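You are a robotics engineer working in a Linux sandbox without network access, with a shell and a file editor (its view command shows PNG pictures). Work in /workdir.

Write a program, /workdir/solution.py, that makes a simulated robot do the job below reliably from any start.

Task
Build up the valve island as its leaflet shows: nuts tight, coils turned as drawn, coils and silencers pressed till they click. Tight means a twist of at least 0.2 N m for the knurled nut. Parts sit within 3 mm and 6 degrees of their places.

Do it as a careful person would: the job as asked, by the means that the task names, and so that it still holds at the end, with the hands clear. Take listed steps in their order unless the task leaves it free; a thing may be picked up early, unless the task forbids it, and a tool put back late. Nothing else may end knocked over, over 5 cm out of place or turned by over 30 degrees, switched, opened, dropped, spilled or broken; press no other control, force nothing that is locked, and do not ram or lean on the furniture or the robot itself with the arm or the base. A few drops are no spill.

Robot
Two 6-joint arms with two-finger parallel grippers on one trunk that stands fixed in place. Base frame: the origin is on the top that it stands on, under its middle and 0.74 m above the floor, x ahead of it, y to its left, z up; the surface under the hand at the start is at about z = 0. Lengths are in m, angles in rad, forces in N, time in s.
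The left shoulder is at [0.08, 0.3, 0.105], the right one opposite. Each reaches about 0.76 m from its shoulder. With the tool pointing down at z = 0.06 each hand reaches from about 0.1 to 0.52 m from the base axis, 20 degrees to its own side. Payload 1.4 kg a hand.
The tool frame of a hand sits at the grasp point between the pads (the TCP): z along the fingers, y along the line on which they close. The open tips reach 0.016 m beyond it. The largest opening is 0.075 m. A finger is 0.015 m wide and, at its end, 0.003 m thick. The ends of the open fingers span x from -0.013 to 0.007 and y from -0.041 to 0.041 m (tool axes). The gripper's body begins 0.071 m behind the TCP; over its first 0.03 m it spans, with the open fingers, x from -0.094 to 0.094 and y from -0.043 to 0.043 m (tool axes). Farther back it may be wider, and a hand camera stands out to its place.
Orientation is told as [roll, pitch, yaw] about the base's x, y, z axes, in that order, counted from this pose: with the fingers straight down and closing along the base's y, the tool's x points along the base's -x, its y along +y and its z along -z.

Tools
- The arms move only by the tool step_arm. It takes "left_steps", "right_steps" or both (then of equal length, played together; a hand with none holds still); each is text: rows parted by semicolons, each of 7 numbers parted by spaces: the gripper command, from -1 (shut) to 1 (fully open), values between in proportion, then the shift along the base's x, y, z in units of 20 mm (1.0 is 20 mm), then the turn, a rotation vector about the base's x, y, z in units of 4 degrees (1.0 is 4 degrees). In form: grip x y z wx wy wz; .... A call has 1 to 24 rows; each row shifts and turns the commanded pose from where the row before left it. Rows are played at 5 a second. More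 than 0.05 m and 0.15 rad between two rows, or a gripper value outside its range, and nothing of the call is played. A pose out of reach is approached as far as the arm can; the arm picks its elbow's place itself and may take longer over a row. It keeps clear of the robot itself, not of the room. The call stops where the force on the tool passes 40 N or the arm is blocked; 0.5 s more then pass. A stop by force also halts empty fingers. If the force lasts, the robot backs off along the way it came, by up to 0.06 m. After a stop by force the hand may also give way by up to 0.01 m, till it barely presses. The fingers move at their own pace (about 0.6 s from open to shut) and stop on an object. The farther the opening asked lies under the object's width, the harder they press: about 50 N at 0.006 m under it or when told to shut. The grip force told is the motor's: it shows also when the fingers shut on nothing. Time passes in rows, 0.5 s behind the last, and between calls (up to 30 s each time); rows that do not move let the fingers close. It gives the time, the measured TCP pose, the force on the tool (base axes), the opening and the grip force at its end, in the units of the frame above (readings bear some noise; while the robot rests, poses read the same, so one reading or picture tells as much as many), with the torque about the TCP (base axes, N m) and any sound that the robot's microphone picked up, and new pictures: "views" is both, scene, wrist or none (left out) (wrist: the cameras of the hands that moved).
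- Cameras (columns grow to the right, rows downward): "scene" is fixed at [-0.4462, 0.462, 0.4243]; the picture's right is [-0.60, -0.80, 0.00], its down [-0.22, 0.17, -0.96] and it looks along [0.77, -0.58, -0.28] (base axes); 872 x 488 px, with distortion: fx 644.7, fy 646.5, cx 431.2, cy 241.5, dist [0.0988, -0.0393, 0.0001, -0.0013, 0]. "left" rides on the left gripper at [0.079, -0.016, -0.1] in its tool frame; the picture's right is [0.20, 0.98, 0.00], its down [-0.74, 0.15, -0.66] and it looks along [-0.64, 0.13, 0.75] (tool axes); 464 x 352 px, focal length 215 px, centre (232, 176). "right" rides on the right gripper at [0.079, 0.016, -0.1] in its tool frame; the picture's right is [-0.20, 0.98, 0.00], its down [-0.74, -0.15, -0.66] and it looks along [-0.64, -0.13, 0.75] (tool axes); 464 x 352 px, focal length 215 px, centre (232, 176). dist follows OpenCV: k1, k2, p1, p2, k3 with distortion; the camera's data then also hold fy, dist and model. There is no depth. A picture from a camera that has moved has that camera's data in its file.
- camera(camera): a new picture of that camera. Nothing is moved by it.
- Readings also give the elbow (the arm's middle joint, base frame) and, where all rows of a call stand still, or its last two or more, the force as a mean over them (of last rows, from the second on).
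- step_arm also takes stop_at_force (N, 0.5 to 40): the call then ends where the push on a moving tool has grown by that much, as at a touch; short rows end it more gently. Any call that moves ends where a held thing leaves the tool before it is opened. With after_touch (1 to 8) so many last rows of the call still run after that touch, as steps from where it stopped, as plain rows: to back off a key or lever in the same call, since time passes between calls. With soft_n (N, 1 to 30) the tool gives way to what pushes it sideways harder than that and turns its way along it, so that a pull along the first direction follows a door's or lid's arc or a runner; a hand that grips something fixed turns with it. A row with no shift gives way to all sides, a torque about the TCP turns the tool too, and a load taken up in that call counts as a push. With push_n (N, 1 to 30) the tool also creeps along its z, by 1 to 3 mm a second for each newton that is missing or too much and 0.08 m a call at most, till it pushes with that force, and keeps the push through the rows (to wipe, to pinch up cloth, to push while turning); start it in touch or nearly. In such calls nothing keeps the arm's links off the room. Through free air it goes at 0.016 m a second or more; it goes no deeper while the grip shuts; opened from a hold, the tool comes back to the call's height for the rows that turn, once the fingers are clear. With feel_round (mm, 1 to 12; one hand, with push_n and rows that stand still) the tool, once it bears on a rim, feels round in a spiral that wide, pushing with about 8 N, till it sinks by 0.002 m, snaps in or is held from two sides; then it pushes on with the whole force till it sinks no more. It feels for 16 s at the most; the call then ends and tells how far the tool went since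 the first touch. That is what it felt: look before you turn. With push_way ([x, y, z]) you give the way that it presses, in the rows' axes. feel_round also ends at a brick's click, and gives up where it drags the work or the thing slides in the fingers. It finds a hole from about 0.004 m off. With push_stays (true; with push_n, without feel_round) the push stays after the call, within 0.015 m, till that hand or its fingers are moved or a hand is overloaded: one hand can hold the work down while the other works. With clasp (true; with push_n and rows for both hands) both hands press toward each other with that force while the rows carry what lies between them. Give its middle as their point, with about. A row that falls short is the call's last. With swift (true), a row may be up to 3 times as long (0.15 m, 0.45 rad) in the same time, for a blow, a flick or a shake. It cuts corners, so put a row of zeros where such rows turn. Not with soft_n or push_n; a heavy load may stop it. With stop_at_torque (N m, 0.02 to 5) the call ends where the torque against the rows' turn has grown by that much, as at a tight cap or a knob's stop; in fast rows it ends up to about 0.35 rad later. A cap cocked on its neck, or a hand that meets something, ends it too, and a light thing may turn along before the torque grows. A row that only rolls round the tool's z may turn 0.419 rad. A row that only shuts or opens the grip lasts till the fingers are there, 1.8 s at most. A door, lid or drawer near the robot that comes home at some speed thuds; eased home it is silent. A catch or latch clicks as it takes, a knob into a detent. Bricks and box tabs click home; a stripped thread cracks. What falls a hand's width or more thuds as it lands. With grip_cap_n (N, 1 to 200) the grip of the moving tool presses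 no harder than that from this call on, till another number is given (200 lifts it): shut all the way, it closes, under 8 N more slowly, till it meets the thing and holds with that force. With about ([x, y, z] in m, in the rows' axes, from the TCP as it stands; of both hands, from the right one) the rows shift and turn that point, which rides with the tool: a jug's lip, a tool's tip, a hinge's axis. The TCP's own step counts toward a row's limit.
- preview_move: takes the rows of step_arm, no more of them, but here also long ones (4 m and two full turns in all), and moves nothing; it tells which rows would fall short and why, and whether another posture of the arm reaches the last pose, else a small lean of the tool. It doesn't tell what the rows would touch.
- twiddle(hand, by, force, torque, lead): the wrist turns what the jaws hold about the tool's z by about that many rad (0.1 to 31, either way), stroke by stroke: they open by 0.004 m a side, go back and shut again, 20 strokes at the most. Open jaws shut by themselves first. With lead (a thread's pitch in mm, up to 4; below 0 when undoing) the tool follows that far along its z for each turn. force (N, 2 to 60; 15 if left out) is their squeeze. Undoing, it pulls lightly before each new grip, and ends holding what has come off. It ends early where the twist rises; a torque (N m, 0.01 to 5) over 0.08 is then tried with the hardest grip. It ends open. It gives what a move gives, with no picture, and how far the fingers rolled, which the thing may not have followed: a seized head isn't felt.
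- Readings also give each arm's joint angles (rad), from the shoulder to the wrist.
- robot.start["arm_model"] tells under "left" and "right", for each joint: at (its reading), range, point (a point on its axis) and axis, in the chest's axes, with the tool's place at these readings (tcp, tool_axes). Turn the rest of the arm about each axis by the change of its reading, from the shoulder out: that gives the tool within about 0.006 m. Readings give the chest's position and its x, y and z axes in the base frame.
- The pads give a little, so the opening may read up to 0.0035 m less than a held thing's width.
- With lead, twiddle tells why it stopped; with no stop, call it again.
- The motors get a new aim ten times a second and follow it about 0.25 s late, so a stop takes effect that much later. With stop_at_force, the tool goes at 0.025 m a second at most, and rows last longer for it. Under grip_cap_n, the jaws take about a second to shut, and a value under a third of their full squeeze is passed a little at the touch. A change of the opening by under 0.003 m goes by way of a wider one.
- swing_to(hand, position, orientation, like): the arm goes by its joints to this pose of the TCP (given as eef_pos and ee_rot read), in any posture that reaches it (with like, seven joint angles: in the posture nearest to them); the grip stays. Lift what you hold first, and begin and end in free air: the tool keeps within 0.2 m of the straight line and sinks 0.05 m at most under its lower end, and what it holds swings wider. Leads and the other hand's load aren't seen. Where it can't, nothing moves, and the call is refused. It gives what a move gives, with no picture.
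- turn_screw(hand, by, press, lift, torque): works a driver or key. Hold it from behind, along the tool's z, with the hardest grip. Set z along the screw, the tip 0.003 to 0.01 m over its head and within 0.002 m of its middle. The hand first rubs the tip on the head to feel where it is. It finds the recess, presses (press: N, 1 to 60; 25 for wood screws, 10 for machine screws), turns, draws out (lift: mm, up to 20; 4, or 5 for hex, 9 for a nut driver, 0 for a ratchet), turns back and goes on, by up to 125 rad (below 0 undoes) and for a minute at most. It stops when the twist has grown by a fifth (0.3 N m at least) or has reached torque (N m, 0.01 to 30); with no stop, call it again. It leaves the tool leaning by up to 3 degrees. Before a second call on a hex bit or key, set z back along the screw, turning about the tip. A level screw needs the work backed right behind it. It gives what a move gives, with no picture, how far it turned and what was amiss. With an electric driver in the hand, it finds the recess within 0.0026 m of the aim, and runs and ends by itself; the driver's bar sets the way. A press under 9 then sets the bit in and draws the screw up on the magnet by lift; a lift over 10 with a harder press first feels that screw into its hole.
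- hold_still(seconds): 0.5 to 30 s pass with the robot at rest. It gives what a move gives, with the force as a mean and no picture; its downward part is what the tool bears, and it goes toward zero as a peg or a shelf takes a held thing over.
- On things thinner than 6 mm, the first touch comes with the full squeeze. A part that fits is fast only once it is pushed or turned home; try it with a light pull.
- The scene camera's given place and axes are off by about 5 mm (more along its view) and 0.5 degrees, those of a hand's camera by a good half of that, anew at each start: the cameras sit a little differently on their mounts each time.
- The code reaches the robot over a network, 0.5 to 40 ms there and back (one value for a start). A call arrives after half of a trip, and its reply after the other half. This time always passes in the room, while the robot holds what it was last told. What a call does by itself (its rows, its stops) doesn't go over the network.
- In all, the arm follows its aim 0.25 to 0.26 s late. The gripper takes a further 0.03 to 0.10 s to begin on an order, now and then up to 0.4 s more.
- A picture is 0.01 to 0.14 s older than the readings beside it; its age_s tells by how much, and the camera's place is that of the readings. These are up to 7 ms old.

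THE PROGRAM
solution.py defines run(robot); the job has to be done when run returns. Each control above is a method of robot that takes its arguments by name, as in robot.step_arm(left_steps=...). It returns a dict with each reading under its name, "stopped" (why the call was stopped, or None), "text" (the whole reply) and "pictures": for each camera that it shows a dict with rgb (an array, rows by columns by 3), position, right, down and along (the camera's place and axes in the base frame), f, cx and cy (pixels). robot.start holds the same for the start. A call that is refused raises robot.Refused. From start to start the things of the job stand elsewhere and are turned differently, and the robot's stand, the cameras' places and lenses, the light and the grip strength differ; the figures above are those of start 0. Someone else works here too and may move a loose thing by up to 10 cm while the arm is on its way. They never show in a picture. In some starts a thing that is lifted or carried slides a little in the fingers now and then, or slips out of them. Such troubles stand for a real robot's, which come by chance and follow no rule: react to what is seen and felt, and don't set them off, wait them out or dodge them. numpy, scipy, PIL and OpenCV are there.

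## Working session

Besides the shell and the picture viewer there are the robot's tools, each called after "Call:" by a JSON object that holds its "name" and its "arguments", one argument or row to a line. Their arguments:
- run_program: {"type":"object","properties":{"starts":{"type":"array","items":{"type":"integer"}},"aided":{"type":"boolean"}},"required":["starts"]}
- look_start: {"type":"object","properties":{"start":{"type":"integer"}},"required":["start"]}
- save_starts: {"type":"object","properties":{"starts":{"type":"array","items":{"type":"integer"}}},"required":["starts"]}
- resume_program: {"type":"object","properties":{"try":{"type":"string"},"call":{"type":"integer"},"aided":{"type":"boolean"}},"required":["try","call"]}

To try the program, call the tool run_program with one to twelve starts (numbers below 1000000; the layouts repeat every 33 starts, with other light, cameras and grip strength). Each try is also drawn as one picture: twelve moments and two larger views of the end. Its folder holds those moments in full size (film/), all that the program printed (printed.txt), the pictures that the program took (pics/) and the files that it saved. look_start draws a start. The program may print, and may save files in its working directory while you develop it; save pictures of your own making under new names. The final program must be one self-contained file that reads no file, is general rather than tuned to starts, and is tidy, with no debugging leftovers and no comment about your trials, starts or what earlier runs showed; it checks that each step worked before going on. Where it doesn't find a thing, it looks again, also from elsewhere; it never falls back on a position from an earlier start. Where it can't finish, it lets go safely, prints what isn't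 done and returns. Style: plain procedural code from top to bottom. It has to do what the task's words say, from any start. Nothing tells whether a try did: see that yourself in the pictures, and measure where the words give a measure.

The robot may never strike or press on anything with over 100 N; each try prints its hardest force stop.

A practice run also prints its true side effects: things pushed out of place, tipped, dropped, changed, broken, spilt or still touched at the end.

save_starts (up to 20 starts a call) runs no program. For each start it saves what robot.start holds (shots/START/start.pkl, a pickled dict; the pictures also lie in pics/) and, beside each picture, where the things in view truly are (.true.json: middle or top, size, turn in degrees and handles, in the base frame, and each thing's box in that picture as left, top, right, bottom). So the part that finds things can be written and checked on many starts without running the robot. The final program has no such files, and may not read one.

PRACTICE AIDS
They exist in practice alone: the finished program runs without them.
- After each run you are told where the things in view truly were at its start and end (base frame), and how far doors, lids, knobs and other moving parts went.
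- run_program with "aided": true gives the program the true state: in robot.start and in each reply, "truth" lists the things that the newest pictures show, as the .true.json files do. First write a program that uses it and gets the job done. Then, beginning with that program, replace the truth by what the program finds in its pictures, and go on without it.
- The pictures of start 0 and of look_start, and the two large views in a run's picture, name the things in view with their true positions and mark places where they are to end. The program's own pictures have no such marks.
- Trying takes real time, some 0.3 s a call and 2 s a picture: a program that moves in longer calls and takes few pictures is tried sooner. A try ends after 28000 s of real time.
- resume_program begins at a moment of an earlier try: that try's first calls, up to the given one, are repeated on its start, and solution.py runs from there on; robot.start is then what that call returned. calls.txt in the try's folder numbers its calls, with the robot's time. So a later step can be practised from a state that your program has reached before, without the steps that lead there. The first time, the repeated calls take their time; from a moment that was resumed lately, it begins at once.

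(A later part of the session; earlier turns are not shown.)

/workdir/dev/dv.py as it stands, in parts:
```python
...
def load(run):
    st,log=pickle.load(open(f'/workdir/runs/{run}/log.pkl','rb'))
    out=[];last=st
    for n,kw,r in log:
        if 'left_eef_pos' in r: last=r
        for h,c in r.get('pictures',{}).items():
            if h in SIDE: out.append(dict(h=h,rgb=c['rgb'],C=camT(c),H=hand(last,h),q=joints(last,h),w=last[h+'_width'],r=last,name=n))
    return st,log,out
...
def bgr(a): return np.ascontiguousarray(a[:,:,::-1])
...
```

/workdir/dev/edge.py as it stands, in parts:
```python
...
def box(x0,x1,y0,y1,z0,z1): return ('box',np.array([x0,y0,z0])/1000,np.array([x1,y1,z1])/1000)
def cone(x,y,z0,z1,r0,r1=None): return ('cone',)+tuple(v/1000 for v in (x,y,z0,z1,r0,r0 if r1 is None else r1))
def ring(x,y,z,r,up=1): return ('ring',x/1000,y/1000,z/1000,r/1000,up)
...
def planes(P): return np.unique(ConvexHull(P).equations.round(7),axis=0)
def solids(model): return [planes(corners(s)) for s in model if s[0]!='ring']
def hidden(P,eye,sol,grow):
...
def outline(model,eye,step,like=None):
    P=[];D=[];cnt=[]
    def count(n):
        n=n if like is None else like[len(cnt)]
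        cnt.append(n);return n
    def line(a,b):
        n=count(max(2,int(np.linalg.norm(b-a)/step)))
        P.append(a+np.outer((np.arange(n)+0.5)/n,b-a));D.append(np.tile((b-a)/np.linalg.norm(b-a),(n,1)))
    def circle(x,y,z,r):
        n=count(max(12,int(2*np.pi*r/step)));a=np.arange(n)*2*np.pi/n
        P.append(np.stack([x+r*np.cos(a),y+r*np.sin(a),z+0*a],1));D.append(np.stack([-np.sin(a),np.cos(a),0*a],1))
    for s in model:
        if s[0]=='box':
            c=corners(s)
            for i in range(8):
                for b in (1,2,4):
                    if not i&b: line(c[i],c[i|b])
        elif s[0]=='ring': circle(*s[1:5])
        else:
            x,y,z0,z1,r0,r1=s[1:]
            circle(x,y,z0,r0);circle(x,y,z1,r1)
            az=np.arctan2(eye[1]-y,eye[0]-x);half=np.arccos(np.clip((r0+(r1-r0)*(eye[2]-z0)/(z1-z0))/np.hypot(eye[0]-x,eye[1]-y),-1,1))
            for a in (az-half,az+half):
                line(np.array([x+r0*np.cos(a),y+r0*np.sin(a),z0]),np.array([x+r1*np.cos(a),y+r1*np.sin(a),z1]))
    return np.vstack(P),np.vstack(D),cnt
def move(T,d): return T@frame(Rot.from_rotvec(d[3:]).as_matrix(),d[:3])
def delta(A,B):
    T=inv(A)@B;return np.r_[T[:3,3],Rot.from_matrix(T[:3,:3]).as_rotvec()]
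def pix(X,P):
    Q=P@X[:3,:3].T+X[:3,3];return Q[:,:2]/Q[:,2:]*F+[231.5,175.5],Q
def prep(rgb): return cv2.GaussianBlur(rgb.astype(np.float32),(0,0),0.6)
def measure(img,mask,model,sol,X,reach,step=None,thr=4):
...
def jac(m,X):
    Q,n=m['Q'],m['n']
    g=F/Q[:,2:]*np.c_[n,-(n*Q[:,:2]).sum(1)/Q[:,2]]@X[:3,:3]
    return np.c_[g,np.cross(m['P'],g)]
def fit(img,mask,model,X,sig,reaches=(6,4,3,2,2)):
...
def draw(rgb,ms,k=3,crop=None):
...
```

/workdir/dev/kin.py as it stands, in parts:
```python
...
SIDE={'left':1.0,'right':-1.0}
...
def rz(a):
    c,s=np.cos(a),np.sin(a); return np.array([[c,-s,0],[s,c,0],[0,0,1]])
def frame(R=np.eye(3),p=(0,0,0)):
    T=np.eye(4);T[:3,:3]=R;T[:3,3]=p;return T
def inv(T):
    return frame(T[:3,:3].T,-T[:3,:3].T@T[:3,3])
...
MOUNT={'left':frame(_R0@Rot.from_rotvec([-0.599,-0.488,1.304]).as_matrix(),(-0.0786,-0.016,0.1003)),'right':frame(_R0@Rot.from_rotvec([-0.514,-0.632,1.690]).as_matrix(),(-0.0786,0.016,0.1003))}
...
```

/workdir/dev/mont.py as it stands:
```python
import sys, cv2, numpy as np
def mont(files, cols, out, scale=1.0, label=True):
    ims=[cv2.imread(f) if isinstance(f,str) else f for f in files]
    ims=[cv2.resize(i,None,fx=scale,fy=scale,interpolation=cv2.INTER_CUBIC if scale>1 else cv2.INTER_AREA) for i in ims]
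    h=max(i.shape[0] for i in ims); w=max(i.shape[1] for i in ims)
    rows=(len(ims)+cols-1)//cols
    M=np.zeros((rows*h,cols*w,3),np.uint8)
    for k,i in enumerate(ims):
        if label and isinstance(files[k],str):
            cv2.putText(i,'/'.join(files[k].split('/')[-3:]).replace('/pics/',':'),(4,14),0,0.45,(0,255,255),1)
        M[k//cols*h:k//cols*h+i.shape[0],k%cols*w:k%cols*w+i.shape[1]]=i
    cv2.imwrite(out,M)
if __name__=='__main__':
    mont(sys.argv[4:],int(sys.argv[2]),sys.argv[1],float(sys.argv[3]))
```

View /workdir/pics/m1.png

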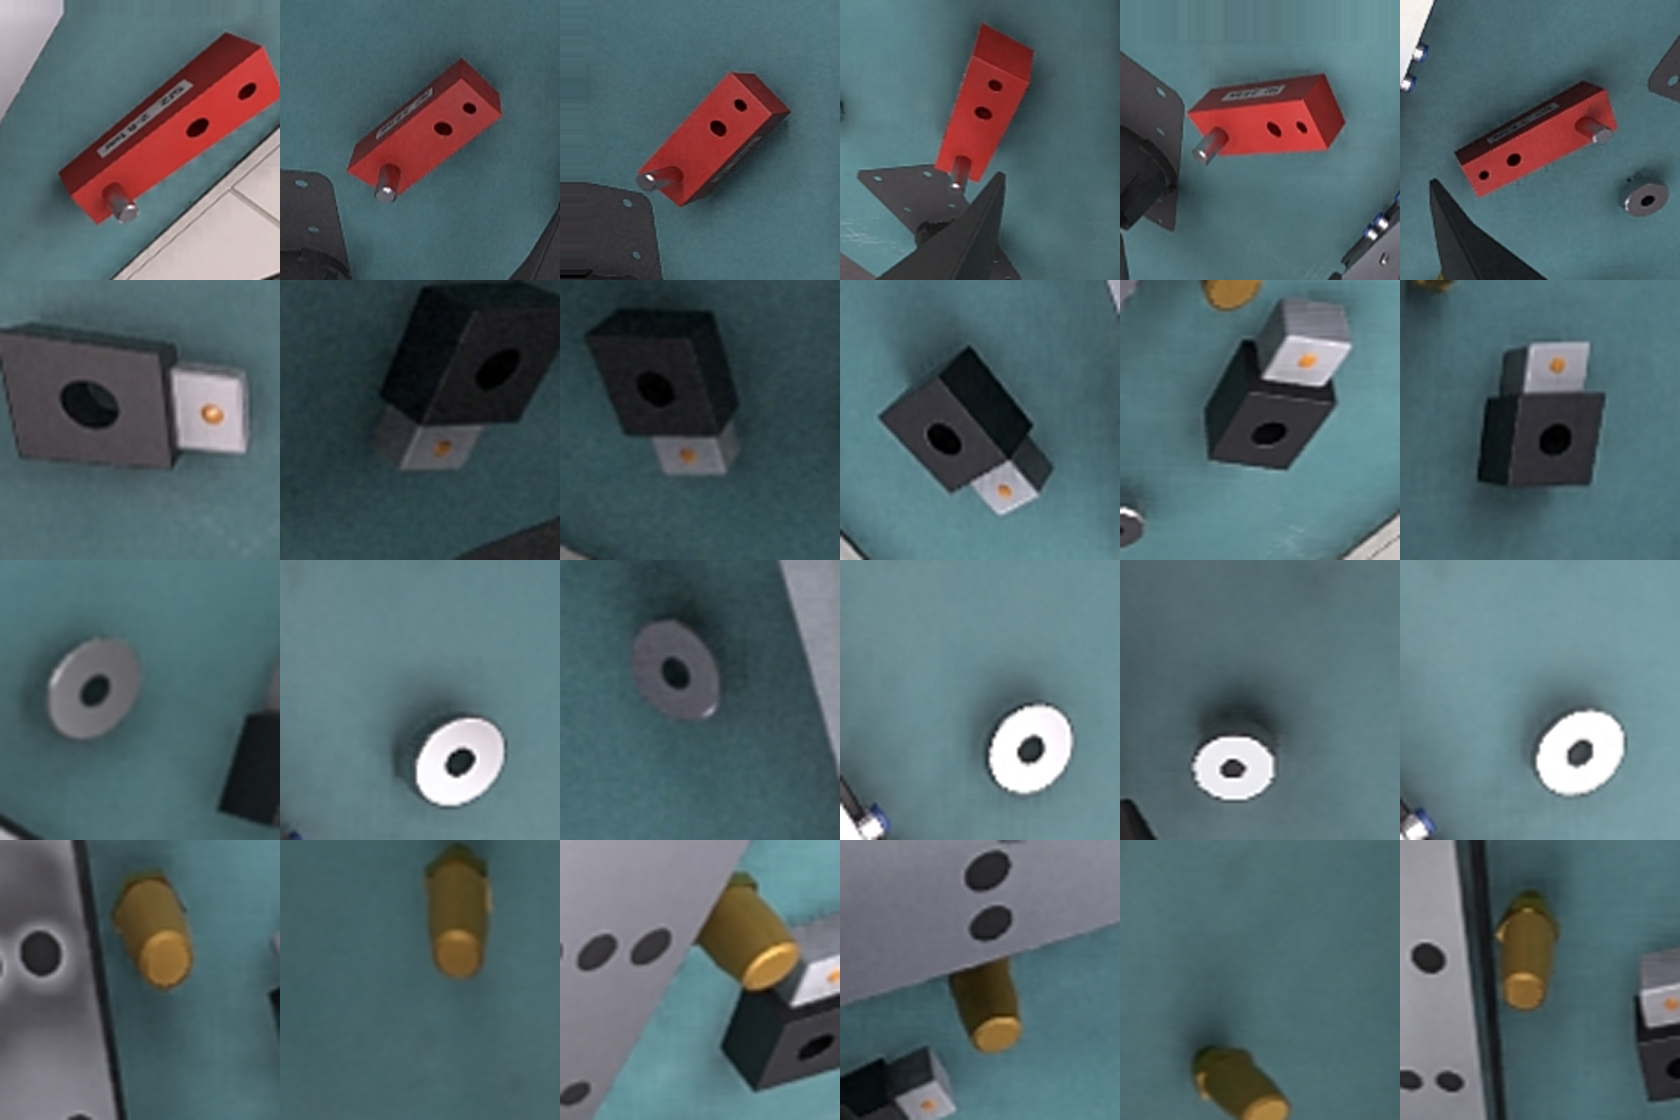

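```bash
cd /workdir/dev && cat > c5.py <<'E'
from dv import *
from edge import *
G,A=pickle.load(open('c1.pkl','rb'))
def geofit(fn,G,obs,fixed=(),reaches=(4,4,3,3,2,2,2),sig=[.002,.002,.001,.007,.007,.05]):
    keys=[k for k in G if k not in fixed];L=np.diag(1/np.array(sig)**2)*4
    for reach in reaches:
        keep=[];M=fn(G);sol=solids(M)
        for o in obs:
            X=o['X'];m=measure(prep(o['rgb']),o['mask'],M,sol,X,reach)
            if m is None: continue
            J=jac(m,X);eye=inv(X)[:3,3];o['m']=m
            K=np.array([((pix(X,outline(fn({**G,k:G[k]+0.1}),eye,1,m['cnt'])[0][m['idx']])[0]-m['uv'])*m['n']).sum(1)/0.1 for k in keys]).T
            keep.append([o,m,J,K,np.zeros(6)])
        dg=np.zeros(len(keys))
        for inner in range(8):
            N=np.eye(len(keys))*1e-1;B=np.zeros(len(keys));tmp=[]
            for o,m,J,K,d in keep:
                w=m['w']/(1+((m['off']-J@d-K@dg)/(reach*.3))**2)**2
                Hi=np.linalg.inv(J.T@(J*w[:,None])+L);JK=J.T@(K*w[:,None]);Jr=J.T@(w*m['off'])-L@delta(o['X0'],o['X'])
                N+=K.T@(K*w[:,None])-JK.T@Hi@JK;B+=K.T@(w*m['off'])-JK.T@Hi@Jr;tmp.append((Hi,JK,Jr))
            dg=np.linalg.solve(N,B)
            for k,(Hi,JK,Jr) in zip(keep,tmp): k[4]=Hi@(Jr-JK@dg)
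        for o,m,J,K,d in keep: o['X']=move(o['X'],d)
        for k,x in zip(keys,dg): G[k]+=x
    print({k:round(float(x),2) for k,x in G.items()},len(obs))
    print('   z of foot below manifold top',np.median([(inv(o['XM'])@o['X'])[2,3] for o in obs]))
fns=dict(valve=lambda g:[box(-g['l'],g['l'],-g['w'],g['w'],0,g['h']),ring(g['a'],0,g['h'],g['ar']),ring(g['b'],0,g['h'],g['br']),cone(g['p'],0,g['h'],g['ph'],g['pr'])],
 coil=lambda g:[box(-g['l'],g['l2'],-g['w'],g['w'],0,g['h']),ring(0,0,g['h'],g['r']),box(g['l2'],g['e'],-g['pw'],g['pw'],g['z0'],g['z1']),ring(g['lx'],0,g['z1']+.5,g['lr'])],
 nut=lambda g:[ring(0,0,16,g['R']),ring(0,0,16,g['r'])],
 silencer=lambda g:[cone(0,0,0,g['z1'],g['r0']),cone(0,0,g['z1'],g['z2'],g['r1']),cone(0,0,g['z2'],44,g['r2'],g['r3'])])
Gs=dict(valve=dict(l=44,w=14,h=28,a=-14,ar=5,b=-34,br=3.7,p=29,ph=52,pr=5),coil=dict(l=15,l2=15,w=14,h=26,r=5.5,e=31,pw=10,z0=3,z1=23,lx=23,lr=2.3),nut=dict(R=13,r=4.5),silencer=dict(z1=12,z2=17,r0=5,r1=9,r2=8.5,r3=6.5))
ims=[]
for k in fns:
    obs=[]
    for run,Mxy in (('004_start1',(.29,.185)),('004_start0',(.29,-.115)),('004_start9',(.29,-.015)),('004_start14',(.29,.035))):
        st,log,V=load(run)
        for t in st['truth']:
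            if t['name'].split()[-1]!=k: continue
            T=frame(rz(np.radians(t['yaw']+90)),t['centre'][:2]+[0])@frame(p=(-0.008 if k=='coil' else 0,0,0))
            rel=inv(frame(p=(*Mxy,0.032)))@T
            W=[]
            for v in A:
                if v['run']!=run or v['sc']<0.7: continue
                uv,Q=pix(v['X']@rel,np.zeros((1,3)))
                if 30<uv[0,0]<434 and 25<uv[0,1]<300 and 0<Q[0,2]<0.25 and not v['mask'][int(uv[0,1])-20:int(uv[0,1])+20,int(uv[0,0])-20:int(uv[0,0])+20].any(): W.append(v)
            if len(W)<3: continue
            for it in range(2):
                R=[]
                for v in W:
                    best=max((fit(prep(v['rgb']),v['mask'],fns[k](Gs[k]),v['X']@rel@frame(p=(dx,dy,0)),[.01,.01,.0005,.002,.002,.1 if k in('valve','coil') else .001],(8,6,4,3,2)) for dx,dy in ([(0,0),(.008,0),(-.008,0),(0,.008),(0,-.008)] if it==0 else [(0,0)])),key=lambda r:r[1])
                    R.append(best)
                d=np.median([delta(rel,inv(v['X'])@r[0]) for v,r in zip(W,R)],axis=0);rel=move(rel,d)
            print(run,t['name'],len(W),'truth - rel',(T[:2,3]-rel[:2,3]).round(4),'rel',rel[:2,3].round(3),np.median([r[1] for r in R]).round(2))
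            obs+=[dict(rgb=v['rgb'],mask=v['mask'],X=r[0],X0=v['X']@rel,XM=v['X']) for v,r in zip(W,R) if r[1]>0.35]
    geofit(fns[k],Gs[k],obs,fixed=('l',) if k=='valve' else (),sig=[.002,.002,.01 if k=='valve' else .001,.007,.007,.05])
    obs.sort(key=lambda o:o['X'][2,3])
    ims+=[draw(o['rgb'],[o['m']],3 if k=='valve' else 5,(400,300)) for o in obs[:12:3]]
mont(ims,4,'/workdir/pics/m1.png')
E
time python3 c5.py
```

```text
004_start0 yellow valve 3 truth - rel [ 0.2904 -0.1201] rel [-0.163  0.135] 0.84
004_start0 red valve 9 truth - rel [ 0.2904 -0.1197] rel [-0.142 -0.031] 0.85
004_start9 blue valve 3 truth - rel [ 0.2908 -0.0192] rel [-0.024  0.224] 0.83
004_start14 blue valve 11 truth - rel [0.29   0.0299] rel [-0.142  0.004] 0.7
{'l': 44.0, 'w': 14.02, 'h': 27.24, 'a': -14.05, 'ar': 4.12, 'b': -34.13, 'br': 2.98, 'p': 28.19, 'ph': 50.26, 'pr': 4.88} 26
   z of foot below manifold top -0.03161358072577054
004_start0 solenoid coil 8 truth - rel [ 0.29   -0.1198] rel [0.117 0.004] 0.68
004_start9 solenoid coil 4 truth - rel [ 0.2911 -0.0199] rel [ 0.103 -0.165] 0.56
004_start9 solenoid coil 3 truth - rel [ 0.29   -0.0202] rel [-0.11  -0.182] 0.6
004_start14 solenoid coil 3 truth - rel [0.2899 0.0284] rel [-0.005 -0.219] 0.55
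004_start14 solenoid coil 5 truth - rel [0.2905 0.0304] rel [-0.164 -0.139] 0.68
{'l': 14.94, 'l2': 14.91, 'w': 13.85, 'h': 25.44, 'r': 5.03, 'e': 30.69, 'pw': 9.7, 'z0': 0.44, 'z1': 19.41, 'lx': 23.82, 'lr': 2.21} 23
   z of foot below manifold top -0.032077078423139144
004_start1 knurled nut 3 truth - rel [0.2904 0.1794] rel [ 0.097 -0.082] 0.83
004_start1 knurled nut 16 truth - rel [0.29   0.1796] rel [-0.103  0.053] 0.83
004_start0 knurled nut 5 truth - rel [ 0.2896 -0.12  ] rel [ 0.108 -0.072] 0.8
004_start9 knurled nut 6 truth - rel [ 0.2905 -0.0197] rel [ 0.088 -0.09 ] 0.77
004_start14 knurled nut 6 truth - rel [0.2899 0.0296] rel [ 0.06 -0.17] 0.64
{'R': 12.65, 'r': 3.98} 36
   z of foot below manifold top -0.03200657594405536
004_start0 silencer 13 truth - rel [ 0.2903 -0.1202] rel [0.063 0.048] 0.66
004_start9 silencer 12 truth - rel [ 0.2894 -0.0196] rel [-0.114  0.061] 0.65
004_start14 silencer 9 truth - rel [0.2891 0.0303] rel [-0.114  0.089] 0.56
004_start14 silencer 7 truth - rel [0.2904 0.0322] rel [0.004 0.194] 0.63
{'z1': 12.65, 'z2': 16.42, 'r0': 3.57, 'r1': 8.83, 'r2': 8.76, 'r3': 6.35} 41
   z of foot below manifold top -0.03203987843499326
real	0m9.291s
user	0m9.231s
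sys	0m0.226s
```

View /workdir/pics/m1.png

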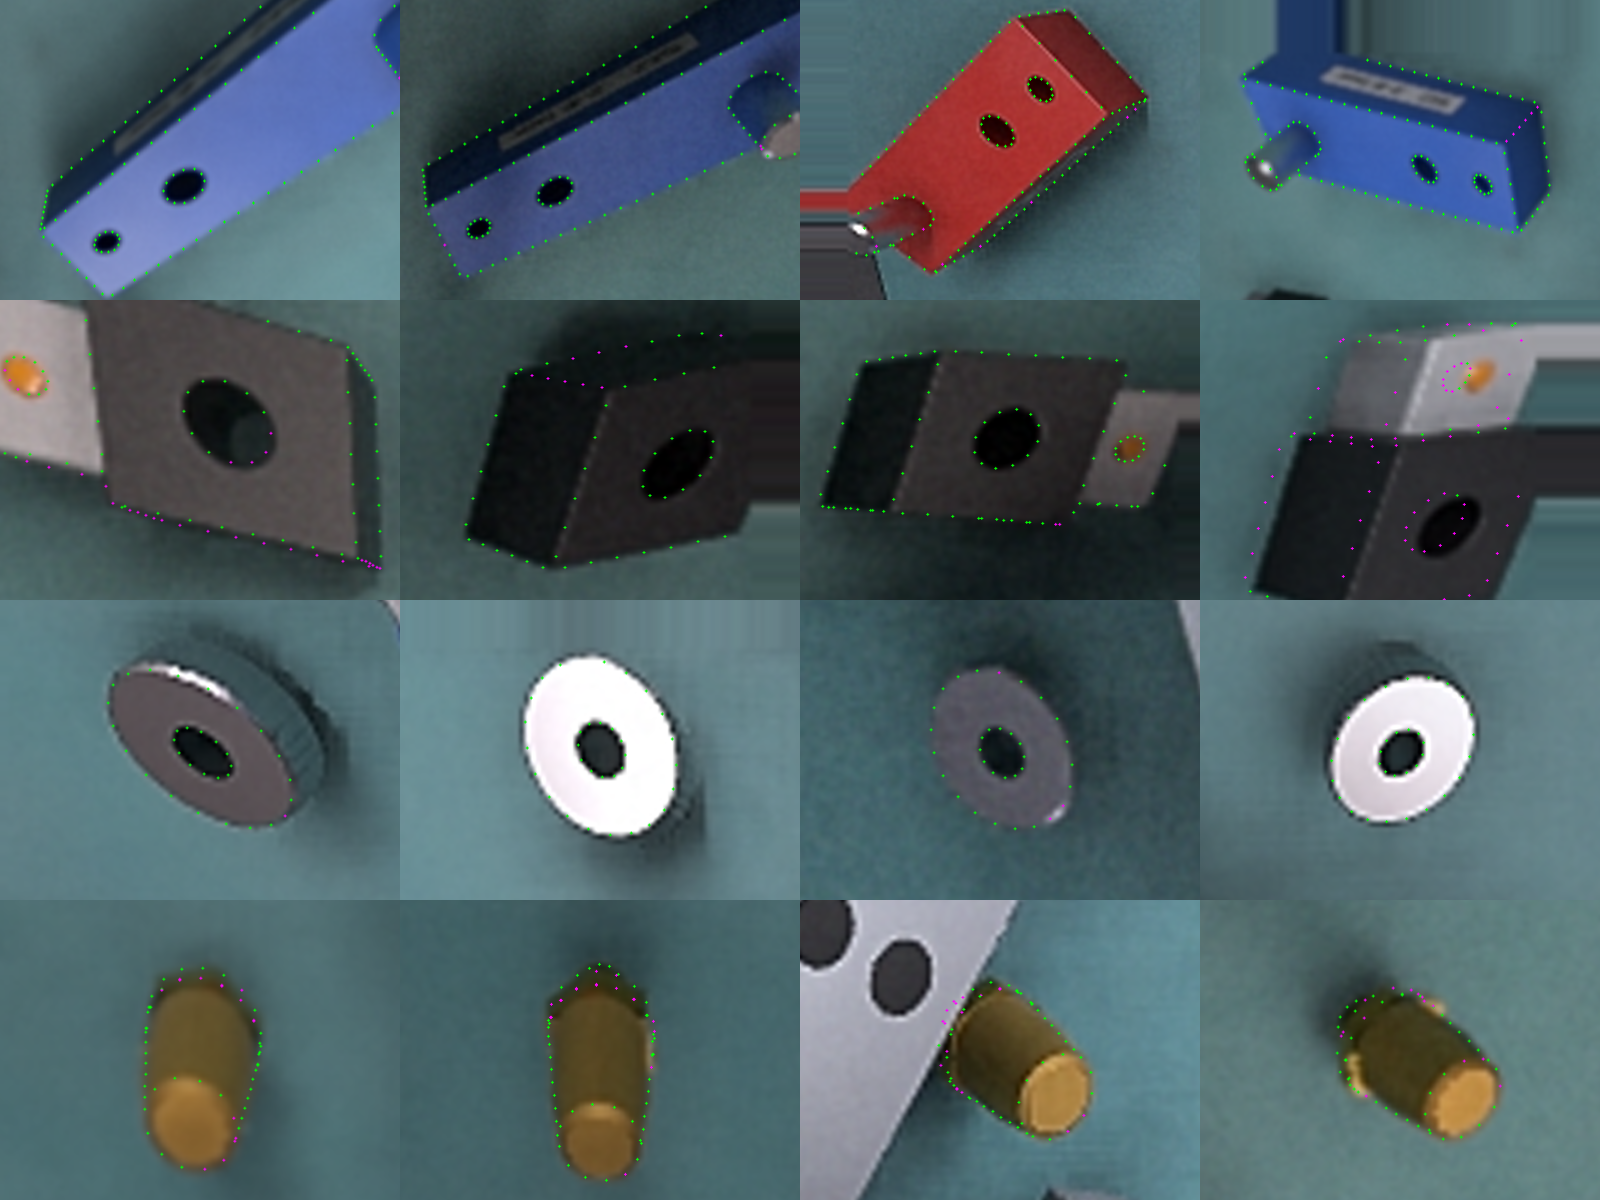

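```bash
cd /workdir/dev && cat > c6.py <<'E'
from dv import *
from edge import *
st,log,V=load('004_start1')
W=[v for v in V if v['h']=='left']
a=np.mean([v['rgb'] for v in W if v['name']=='camera'],axis=0)
def show(a,k,x0,x1,y0,y1):
    im=cv2.resize(bgr((np.clip(a/130,0,1)**0.8*255).astype(np.uint8))[y0:y1,x0:x1],None,fx=k,fy=k,interpolation=cv2.INTER_CUBIC)
    for x in range(x0,x1,20): cv2.line(im,(int((x-x0+.5)*k),0),(int((x-x0+.5)*k),8),(0,0,255));cv2.putText(im,str(x),(int((x-x0)*k)-10,20),0,.35,(0,0,255))
    for y in range(y0,y1,20): cv2.line(im,(0,int((y-y0+.5)*k)),(8,int((y-y0+.5)*k)),(0,0,255));cv2.putText(im,str(y),(10,int((y-y0)*k)+5),0,.35,(0,0,255))
    return im
S=[v for v in W if v['name']!='camera'];print([v['w'] for v in S])
top=show(a,4,40,420,120,352)
bot=np.hstack([show(S[i]['rgb'],2,40,420,120,352) for i in (1,3)])
cv2.imwrite('/workdir/pics/m1.png',np.vstack([top,bot]))
E
python3 c6.py
```

```text
[0.056, 0.038, 0.0191, 0.0, 0.0751]
```

View /workdir/pics/m1.png

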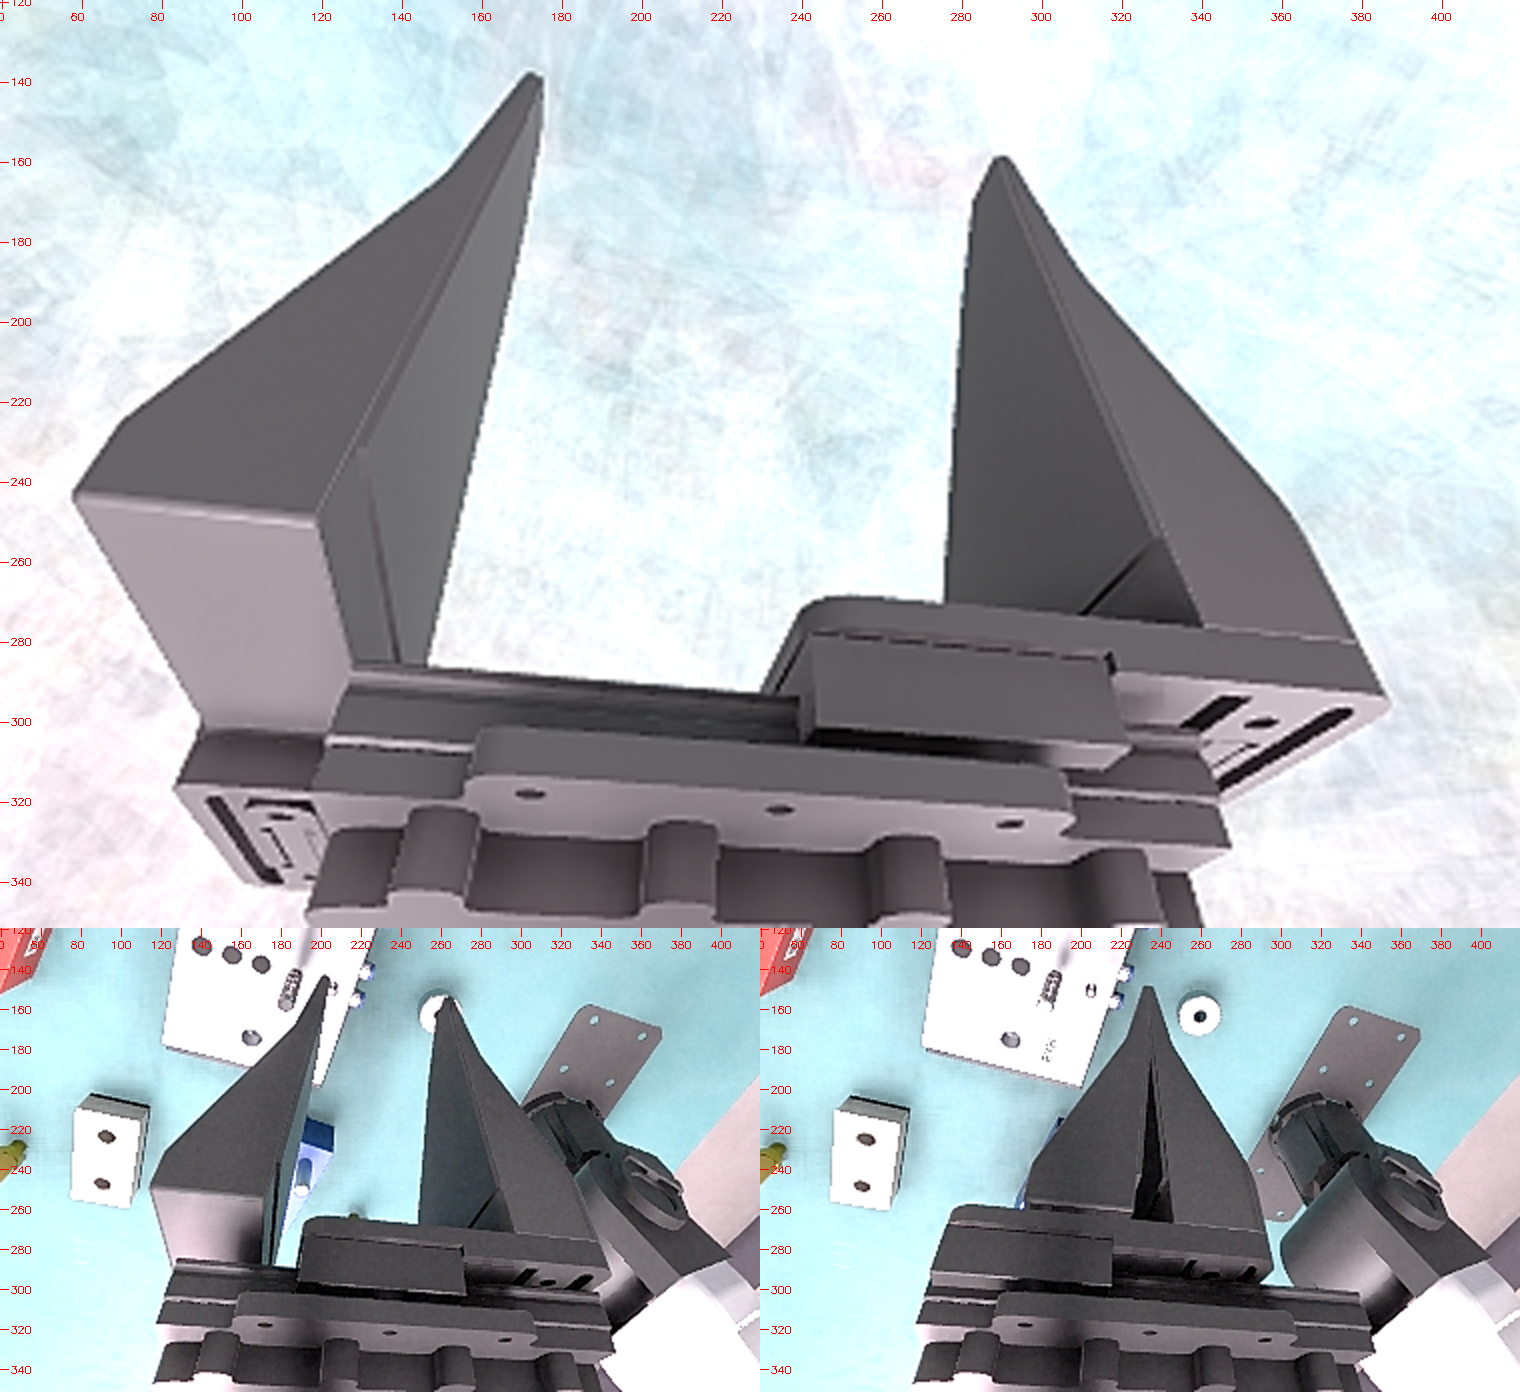

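```bash
cd /workdir/dev && python3 - <<'E'
import re
s=open('edge.py').read()
s=s.replace("        elif s[0]=='ring': circle(*s[1:5])","        elif s[0]=='ring': circle(*s[1:5])\n        elif s[0]=='line': line(s[1],s[2])")
s=s.replace("if s[0]!='ring']","if s[0] in('box','cone')]")
open('edge.py','w').write(s)
E
cat > c7.py <<'E'
from dv import *
from edge import *
from scipy.optimize import least_squares
def rayh(u,v,h='left'):
    return MOUNT[h][:3,3],MOUNT[h][:3,:3]@[(u-231.5)/F,(v-175.5)/F,1]
X=inv(MOUNT['left'])
def tri(obs):
    def r(p): return np.concatenate([pix(X,np.array([[p[0],s*(w/2+p[1]),p[2]]])/1000)[0][0]-uv for s,w,uv in obs])
    s=least_squares(r,[0,0,0]);print(s.x.round(1),s.fun.round(1));return s.x
V=dict(
 to=tri([(-1,75.1,(170,138)),(1,75.1,(292.5,159)),(-1,0,(232,148.5))]),
 ti=tri([(-1,75.1,(175,139)),(1,75.1,(288,159)),(-1,0,(233.5,148.5))]),
 heel=tri([(-1,75.1,(175.5,150)),(1,75.1,(283,170)),(1,38,(256,166))]),
 k1=tri([(-1,75.1,(151,163)),(1,75.1,(309,187)),(-1,38,(185,169)),(1,38,(281,184))]),
 k2=tri([(-1,75.1,(70,225)),(1,75.1,(361,246)),(-1,38,(123,231)),(-1,0,(176,235))]),
 ot=tri([(-1,75.1,(58,243)),(-1,38,(114.5,249))]),
 it=tri([(-1,75.1,(119,250)),(-1,38,(171,255))]),
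 ob=tri([(-1,75.1,(90,301)),(-1,38,(131,304))]),
 c1=tri([(1,75.1,(241,270)),(1,38,(190,265)),(1,0,(136,260))]),
 c2=tri([(1,75.1,(387,295)),(1,38,(343,291)),(1,0,(296,287))]),
)
o,d=rayh(276,268);V['bk']=(o+d*(0.0375-o[1])/d[1])*1000;print(V['bk'])
o,d=rayh(146,285);print((o+d*(-0.0375-o[1])/d[1])*1000)
E
python3 c7.py
```

```text
[-6.5  0.7 -9.4] [-0.4 -0.2 -0.3  0.   0.2  0.1]
[ -4.2  -1.  -12.8] [-1.4 -0.3 -0.8 -0.6  0.6  0.7]
[ 0.4 -3.2 -6.2] [-0.6  1.5  0.4 -0.5 -0.5 -1.2]
[-5.7  5.9 14.9] [-2.5 -0.2  0.8  1.   0.7 -0.4 -3.  -1. ]
[-0.8 23.8 50.3] [ 3.5 -2.9  1.8  9.4  1.5 -3.1 -2.4 -1.4]
[-1.6 23.7 59.7] [-0.   0.1  0.  -0.1]
[-0.3  3.9 59.2] [ 0.  -0.1 -0.   0.2]
[43.6 21.2 62.8] [-0.   0.1  0.  -0.1]
[ -2.  -34.2  63.1] [-0.3  0.   0.5  0.2 -0.2 -0.2]
[-3.  23.6 67.9] [-0.2  0.   0.3  0.1 -0.1 -0.1]
[43.8089 37.5    37.4422]
[ 53.5803 -37.5     49.8559]
```

```bash
cd /workdir/dev && cat > c8.py <<'E'
from dv import *
from edge import *
def bp(u,v,x):
    o=MOUNT['left'][:3,3];d=MOUNT['left'][:3,:3]@[(u-231.5)/F,(v-175.5)/F,1];return (o+d*(x/1000-o[0])/d[0])*1000
G={}
def add(n,p):
    for a,v in zip('xyz',p): G[n+a]=float(v)
for n,p in dict(to=(-6.5,1.5,-10),ti=(-6,-.5,-11),heel=(1,0,-9),k1=(-5.7,6.5,14),k2=(-1.5,23.7,50),ot=(-1.6,23.7,59.7),it=(-.3,3.9,59.2),ob=(43.6,22,62),bk=(44,0,38),c1=(-2,-30,63.1),c2=(-3,23.6,67.9)).items(): add(n,p)
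add('r',bp(180,289.5,20));add('h0',bp(172,318,0));add('h1',bp(234.3,322,0));add('h2',bp(292,325.5,0));add('e1',bp(230,306.5,-3));add('e2',bp(230,317,-3))
G['hr']=1.5
def grip(g,w):
    def P(n,s): return np.array([g[n+'x'],s*(w*500+g[n+'y']),g[n+'z']])/1000
    m=[]
    for s in (-1,1):
        m+=[('line',P(a,s),P(b,s)) for a,b in (('to','ti'),('to','k1'),('k1','k2'),('k2','ot'))]
        if w>0.05 or s==g.get('side',0) and w>0.015: m+=[('line',P(a,s),P(b,s)) for a,b in (('ti','heel'),('heel','bk'))]
    m+=[('line',P('ot',-1),P('it',-1))]
    if w>0.05: m+=[('line',P('ot',-1),P('ob',-1))]
    c=P('c1',1);e=P('c2',1);k=np.array([c[0],e[1],c[2]])
    m+=[('line',c,k),('line',k,e)]
    for n,a,b in (('r',-40,-35+w*500-5),('e1',-22,15),('e2',-22,15)):
        if b>a+5: m+=[('line',np.array([g[n+'x'],a,g[n+'z']])/1000,np.array([g[n+'x'],b,g[n+'z']])/1000)]
    m+=[ring(g['h1x'],g[n+'y'],g['h1z'],g['hr']) for n in ('h0','h1','h2')]
    return m
cams=[]
for run in ('004_start1','004_start14','004_start0','004_start9'):
    st,log,V=load(run)
    for h in SIDE:
        W=[v for v in V if v['h']==h]
        cams.append(dict(h=h,n=run,ims=[(prep(v['rgb']),v['w'],v['rgb']) for v in W[-5:]+W[:40:10]]))
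for s in range(20):
    if s in (0,1,9,14): continue
    st=pickle.load(open(f'../shots/{s}/start.pkl','rb'))
    for h in SIDE: cams.append(dict(h=h,n=s,ims=[(prep(st['pictures'][h]['rgb']),st[h+'_width'],st['pictures'][h]['rgb'])]))
sig=np.array([.002]*3+[.003]*3)
def Ad(X):
    return np.array([delta(inv(X),inv(move(X,e*1e-5)))/1e-5 for e in np.eye(6)]).T
for c in cams:
    im,w,_=c['ims'][-1]
    best=max((fit(im,None,grip(G,w),inv(move(MOUNT[c['h']],[dx,dy,0,0,0,0])),[.004]*3+[.003]*3,(8,6,4,3)) for dx in (-.004,0,.004) for dy in (-.004,0,.004)),key=lambda r:r[1])
    c['X']=best[0]
keys=list(G)
for reach in (4,4,3,3,3,2,2,2,2):
    keep=[]
    for c in cams:
        Js=[];Ks=[];offs=[];ws=[];X=c['X'];eye=inv(X)[:3,3];c['ms']=[]
        for im,w,_ in c['ims']:
            g={**G,'side':SIDE[c['h']]}
            m=measure(im,None,grip(g,w),[],X,reach,step=0.0015,thr=3);c['ms'].append(m)
            Ks.append(np.array([((pix(X,outline(grip({**g,k:G[k]+0.1},w),eye,1,m['cnt'])[0][m['idx']])[0]-m['uv'])*m['n']).sum(1)/0.1 for k in keys]).T);Js.append(jac(m,X));offs.append(m['off']);ws.append(m['w'])
        keep.append([c,dict(off=np.concatenate(offs),w=np.concatenate(ws)),np.vstack(Js),np.vstack(Ks),np.zeros(6)])
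    dg=np.zeros(len(keys))
    for inner in range(8):
        N=np.eye(len(keys))*.3;B=np.zeros(len(keys));tmp=[]
        for c,m,J,K,d in keep:
            w=m['w']/(1+((m['off']-J@d-K@dg)/(reach*.3))**2)**2
            Aj=Ad(c['X'])/sig[:,None];e=delta(MOUNT[c['h']],inv(c['X']))/sig
            Hi=np.linalg.inv(J.T@(J*w[:,None])+Aj.T@Aj);JK=J.T@(K*w[:,None]);Jr=J.T@(w*m['off'])-Aj.T@e
            N+=K.T@(K*w[:,None])-JK.T@Hi@JK;B+=K.T@(w*m['off'])-JK.T@Hi@Jr;tmp.append((Hi,JK,Jr))
        dg=np.linalg.solve(N,B)
        for k,(Hi,JK,Jr) in zip(keep,tmp): k[4]=Hi@(Jr-JK@dg)
    for c,m,J,K,d in keep: c['X']=move(c['X'],d)
    for k,x in zip(keys,dg): G[k]+=x
print({k[:-1]:tuple(round(float(G[k[:-1]+a]),1) for a in 'xyz') for k in G if k[-1]=='x'},G['hr'])
D=np.array([delta(MOUNT[c['h']],inv(c['X'])) for c in cams])*([1e3]*3+[57.3]*3)
print(D[:8].round(2));print(D.mean(0),D.std(0))
pickle.dump((G,[(c['n'],c['h'],inv(c['X'])) for c in cams]),open('c8.pkl','wb'))
mont([draw((np.clip(cams[i]['ims'][j][2]*1.8,0,255)).astype(np.uint8),[cams[i]['ms'][j]],2)[240:,80:840] for i,j in ((0,1),(2,4),(3,1),(20,0))],2,'../pics/m1.png')
E
time python3 c8.py
```

```text
{'to': (-6.1, 2.6, -13.4), 'ti': (-5.0, 0.3, -14.2), 'heel': (8.2, -0.2, -11.0), 'k1': (-6.7, 7.3, 14.2), 'k2': (-6.8, 22.7, 51.5), 'ot': (-3.1, 26.6, 59.3), 'it': (-5.0, 3.9, 60.4), 'ob': (43.9, 24.5, 61.0), 'bk': (48.4, 2.3, 34.0), 'c1': (-5.7, -30.0, 62.6), 'c2': (-5.8, 23.7, 67.6), 'r': (3.0, -17.9, 68.9), 'h0': (0.0, -18.4, 79.2), 'h1': (-2.7, 1.0, 78.4), 'h2': (0.0, 20.7, 79.2), 'e1': (-18.3, -0.9, 80.0), 'e2': (-34.1, -0.8, 87.1)} 0.004523192867661924
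[[-0.79 -2.84 -2.64 -0.4   0.22 -0.17]
 [-2.92  0.52 -2.83  0.3   0.33 -0.07]
 [-1.88  1.94  4.67 -0.04  0.08 -0.14]
 [-4.26  0.05 -5.09  0.01  0.22  0.03]
 [-1.55  1.22 -0.63 -0.09 -0.18  0.18]
 [-0.51 -0.56 -4.08  0.16  0.28 -0.23]
 [ 1.56 -2.84 -2.86 -0.32  0.44 -0.19]
 [-1.9   3.01  2.39 -0.42  0.35  0.21]]
[-0.1489 -0.0669 -0.0421  0.0059  0.0488 -0.0006] [1.9113 1.666  2.8701 0.1563 0.1311 0.1247]
real	0m26.356s
user	0m28.950s
sys	0m0.242s
```

View /workdir/pics/m1.png

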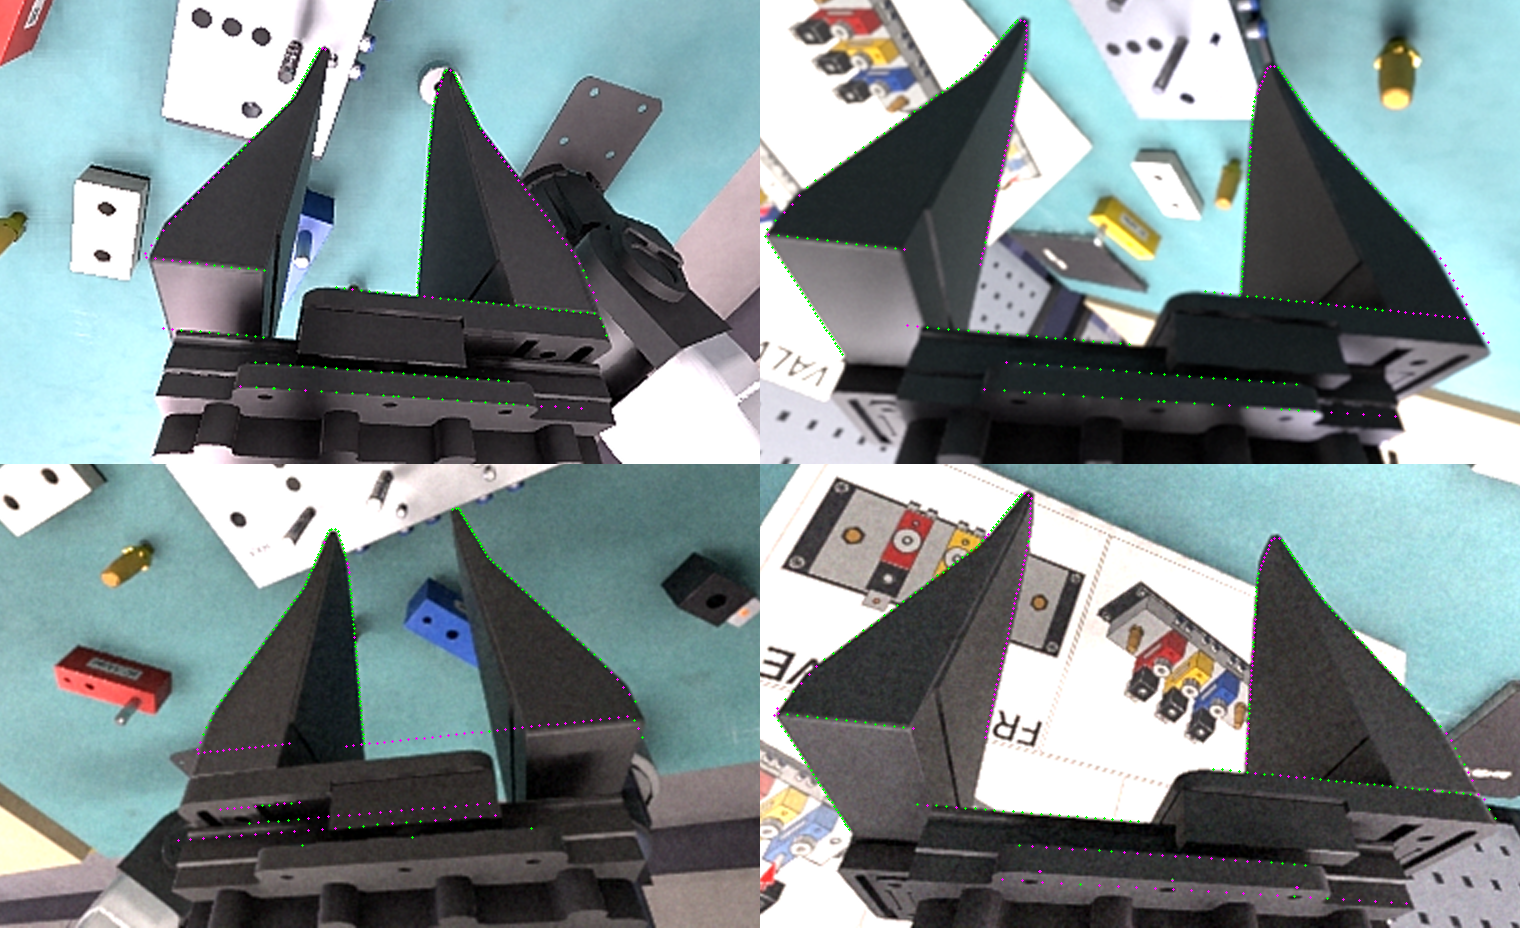

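```bash
cd /workdir/dev && python3 - <<'E'
s=open('c8.py').read()
a=s.index("for n,p in dict(to=");b=s.index("cams=[]")
s=s[:a]+'''
for n,p in dict(to=(-6.3,2.6,-14),ti=(-6,0,-14.5),heel=(9,0,-13),k1=(-6.7,7.3,14),k2=(-6.5,23.5,50),ot=(-5.5,24,60),bk=(48,2,34)).items(): add(n+'A',p);add(n+'B',p)
for n,p in dict(itA=(-5,3.9,60.4),obA=(43.9,24,61),c1B=(-5.7,-30,62.6),c2B=(-5.8,23.7,67.6),r=(3,0,68.9)).items(): add(n,p)
add('e1',(-3,0,74.8));add('e2',(-3,0,77.8))
def grip(g,w):
    def P(n,s):
        n+='A' if s<0 else 'B'
        return np.array([g[n+'x'],s*(w*500+g[n+'y']),g[n+'z']])/1000
    m=[]
    for s in (-1,1):
        m+=[('line',P(a,s),P(b,s)) for a,b in (('to','ti'),('to','k1'),('k1','k2'),('k2','ot'))]
        if w>0.05 or s==1 and w>0.015: m+=[('line',P(a,s),P(b,s)) for a,b in (('ti','heel'),('heel','bk'))]
    m+=[('line',P('ot',-1),P('it',-1))]
    if w>0.05: m+=[('line',P('ot',-1),P('ob',-1))]
    c=P('c1',1);e=P('c2',1);k=np.array([c[0],e[1],c[2]])
    m+=[('line',c,k),('line',k,e)]
    for n,a,b in (('r',-w*500,-35+w*500-5),):
        if b>a+5: m+=[('line',np.array([g[n+'x'],a,g[n+'z']])/1000,np.array([g[n+'x'],b,g[n+'z']])/1000)]
    return m
S_=np.diag([1,-1,1,1.]);Fl=np.diag([-1,1,1,1.]);print(delta(MOUNT['left'],S_@MOUNT['right']@Fl))
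'''+s[b:]
s=s.replace("sig=np.array([.002]*3+[.003]*3)","""sig=np.array([.002]*3+[.003]*3)
for c in cams:
    c['hh']=c['h']
    if c['h']=='right': c['ims']=[(np.ascontiguousarray(a[:,::-1]),w,b[:,::-1]) for a,w,b in c['ims']];c['h']='left'
""")
s=s.replace("N=np.eye(len(keys))*.3;B=np.zeros(len(keys));tmp=[]","""N=np.eye(len(keys))*3;B=np.array([G0[k]-G[k] for k in keys])*3;tmp=[]""").replace("keys=list(G)","keys=list(G);G0=dict(G)")
s=s.replace("w=m['w']/(1+((m['off']-J@d-K@dg)/(reach*.3))**2)**2","w=m['w']/(1+((m['off']-J@d-K@dg)/(reach*.3))**2)**2*(.2 if len(c['ims'])>1 else .4)").replace("np.eye(len(keys))*3;B=np.array([G0[k]-G[k] for k in keys])*3","np.eye(len(keys))*.1;B=np.array([G0[k]-G[k] for k in keys])*.1").replace("(c['n'],c['h'],","(c['n'],c['hh'],").replace(",G['hr'])",")")
open('c8.py','w').write(s)
E
python3 c8.py
```

```text
[0.     0.     0.     0.0005 0.0006 0.0001]
{'toA': (-5.7, 2.0, -15.1), 'toB': (-6.5, 2.9, -14.0), 'tiA': (-5.3, -0.7, -14.6), 'tiB': (-4.9, 0.9, -15.1), 'heelA': (10.7, -0.6, -10.8), 'heelB': (6.9, 0.5, -13.4), 'k1A': (-6.0, 7.0, 12.9), 'k1B': (-6.6, 7.7, 13.1), 'k2A': (-6.1, 24.4, 54.7), 'k2B': (-6.5, 23.1, 49.3), 'otA': (-6.1, 24.5, 62.6), 'otB': (-5.0, 24.9, 59.8), 'bkA': (47.8, 1.3, 34.2), 'bkB': (48.1, 2.6, 33.9), 'itA': (-5.5, 3.8, 62.1), 'obA': (43.9, 24.1, 62.9), 'c1B': (-5.4, -30.0, 64.0), 'c2B': (-5.5, 24.4, 67.6), 'r': (2.1, 0.0, 70.7), 'e1': (-3.0, 0.0, 74.8), 'e2': (-3.0, 0.0, 77.8)}
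[[-0.16 -1.3  -4.5   0.1   0.08 -0.  ]
 [ 2.93 -0.78 -0.97  0.06 -0.08 -0.06]
 [-1.11  2.59  2.87 -0.07 -0.05 -0.12]
 [ 4.19 -0.57 -3.3   0.12  0.06 -0.1 ]
 [-1.5   0.22  1.22 -0.18  0.03  0.07]
 [ 0.48 -1.71 -2.2   0.   -0.01  0.13]
 [ 2.92 -1.62 -4.72 -0.03  0.07  0.01]
 [ 1.94  3.47  2.79 -0.03 -0.07 -0.2 ]]
[-0.0494 -0.098   0.0661  0.0014 -0.0001  0.0017] [1.8576 1.8565 3.0986 0.0704 0.0546 0.0914]
```

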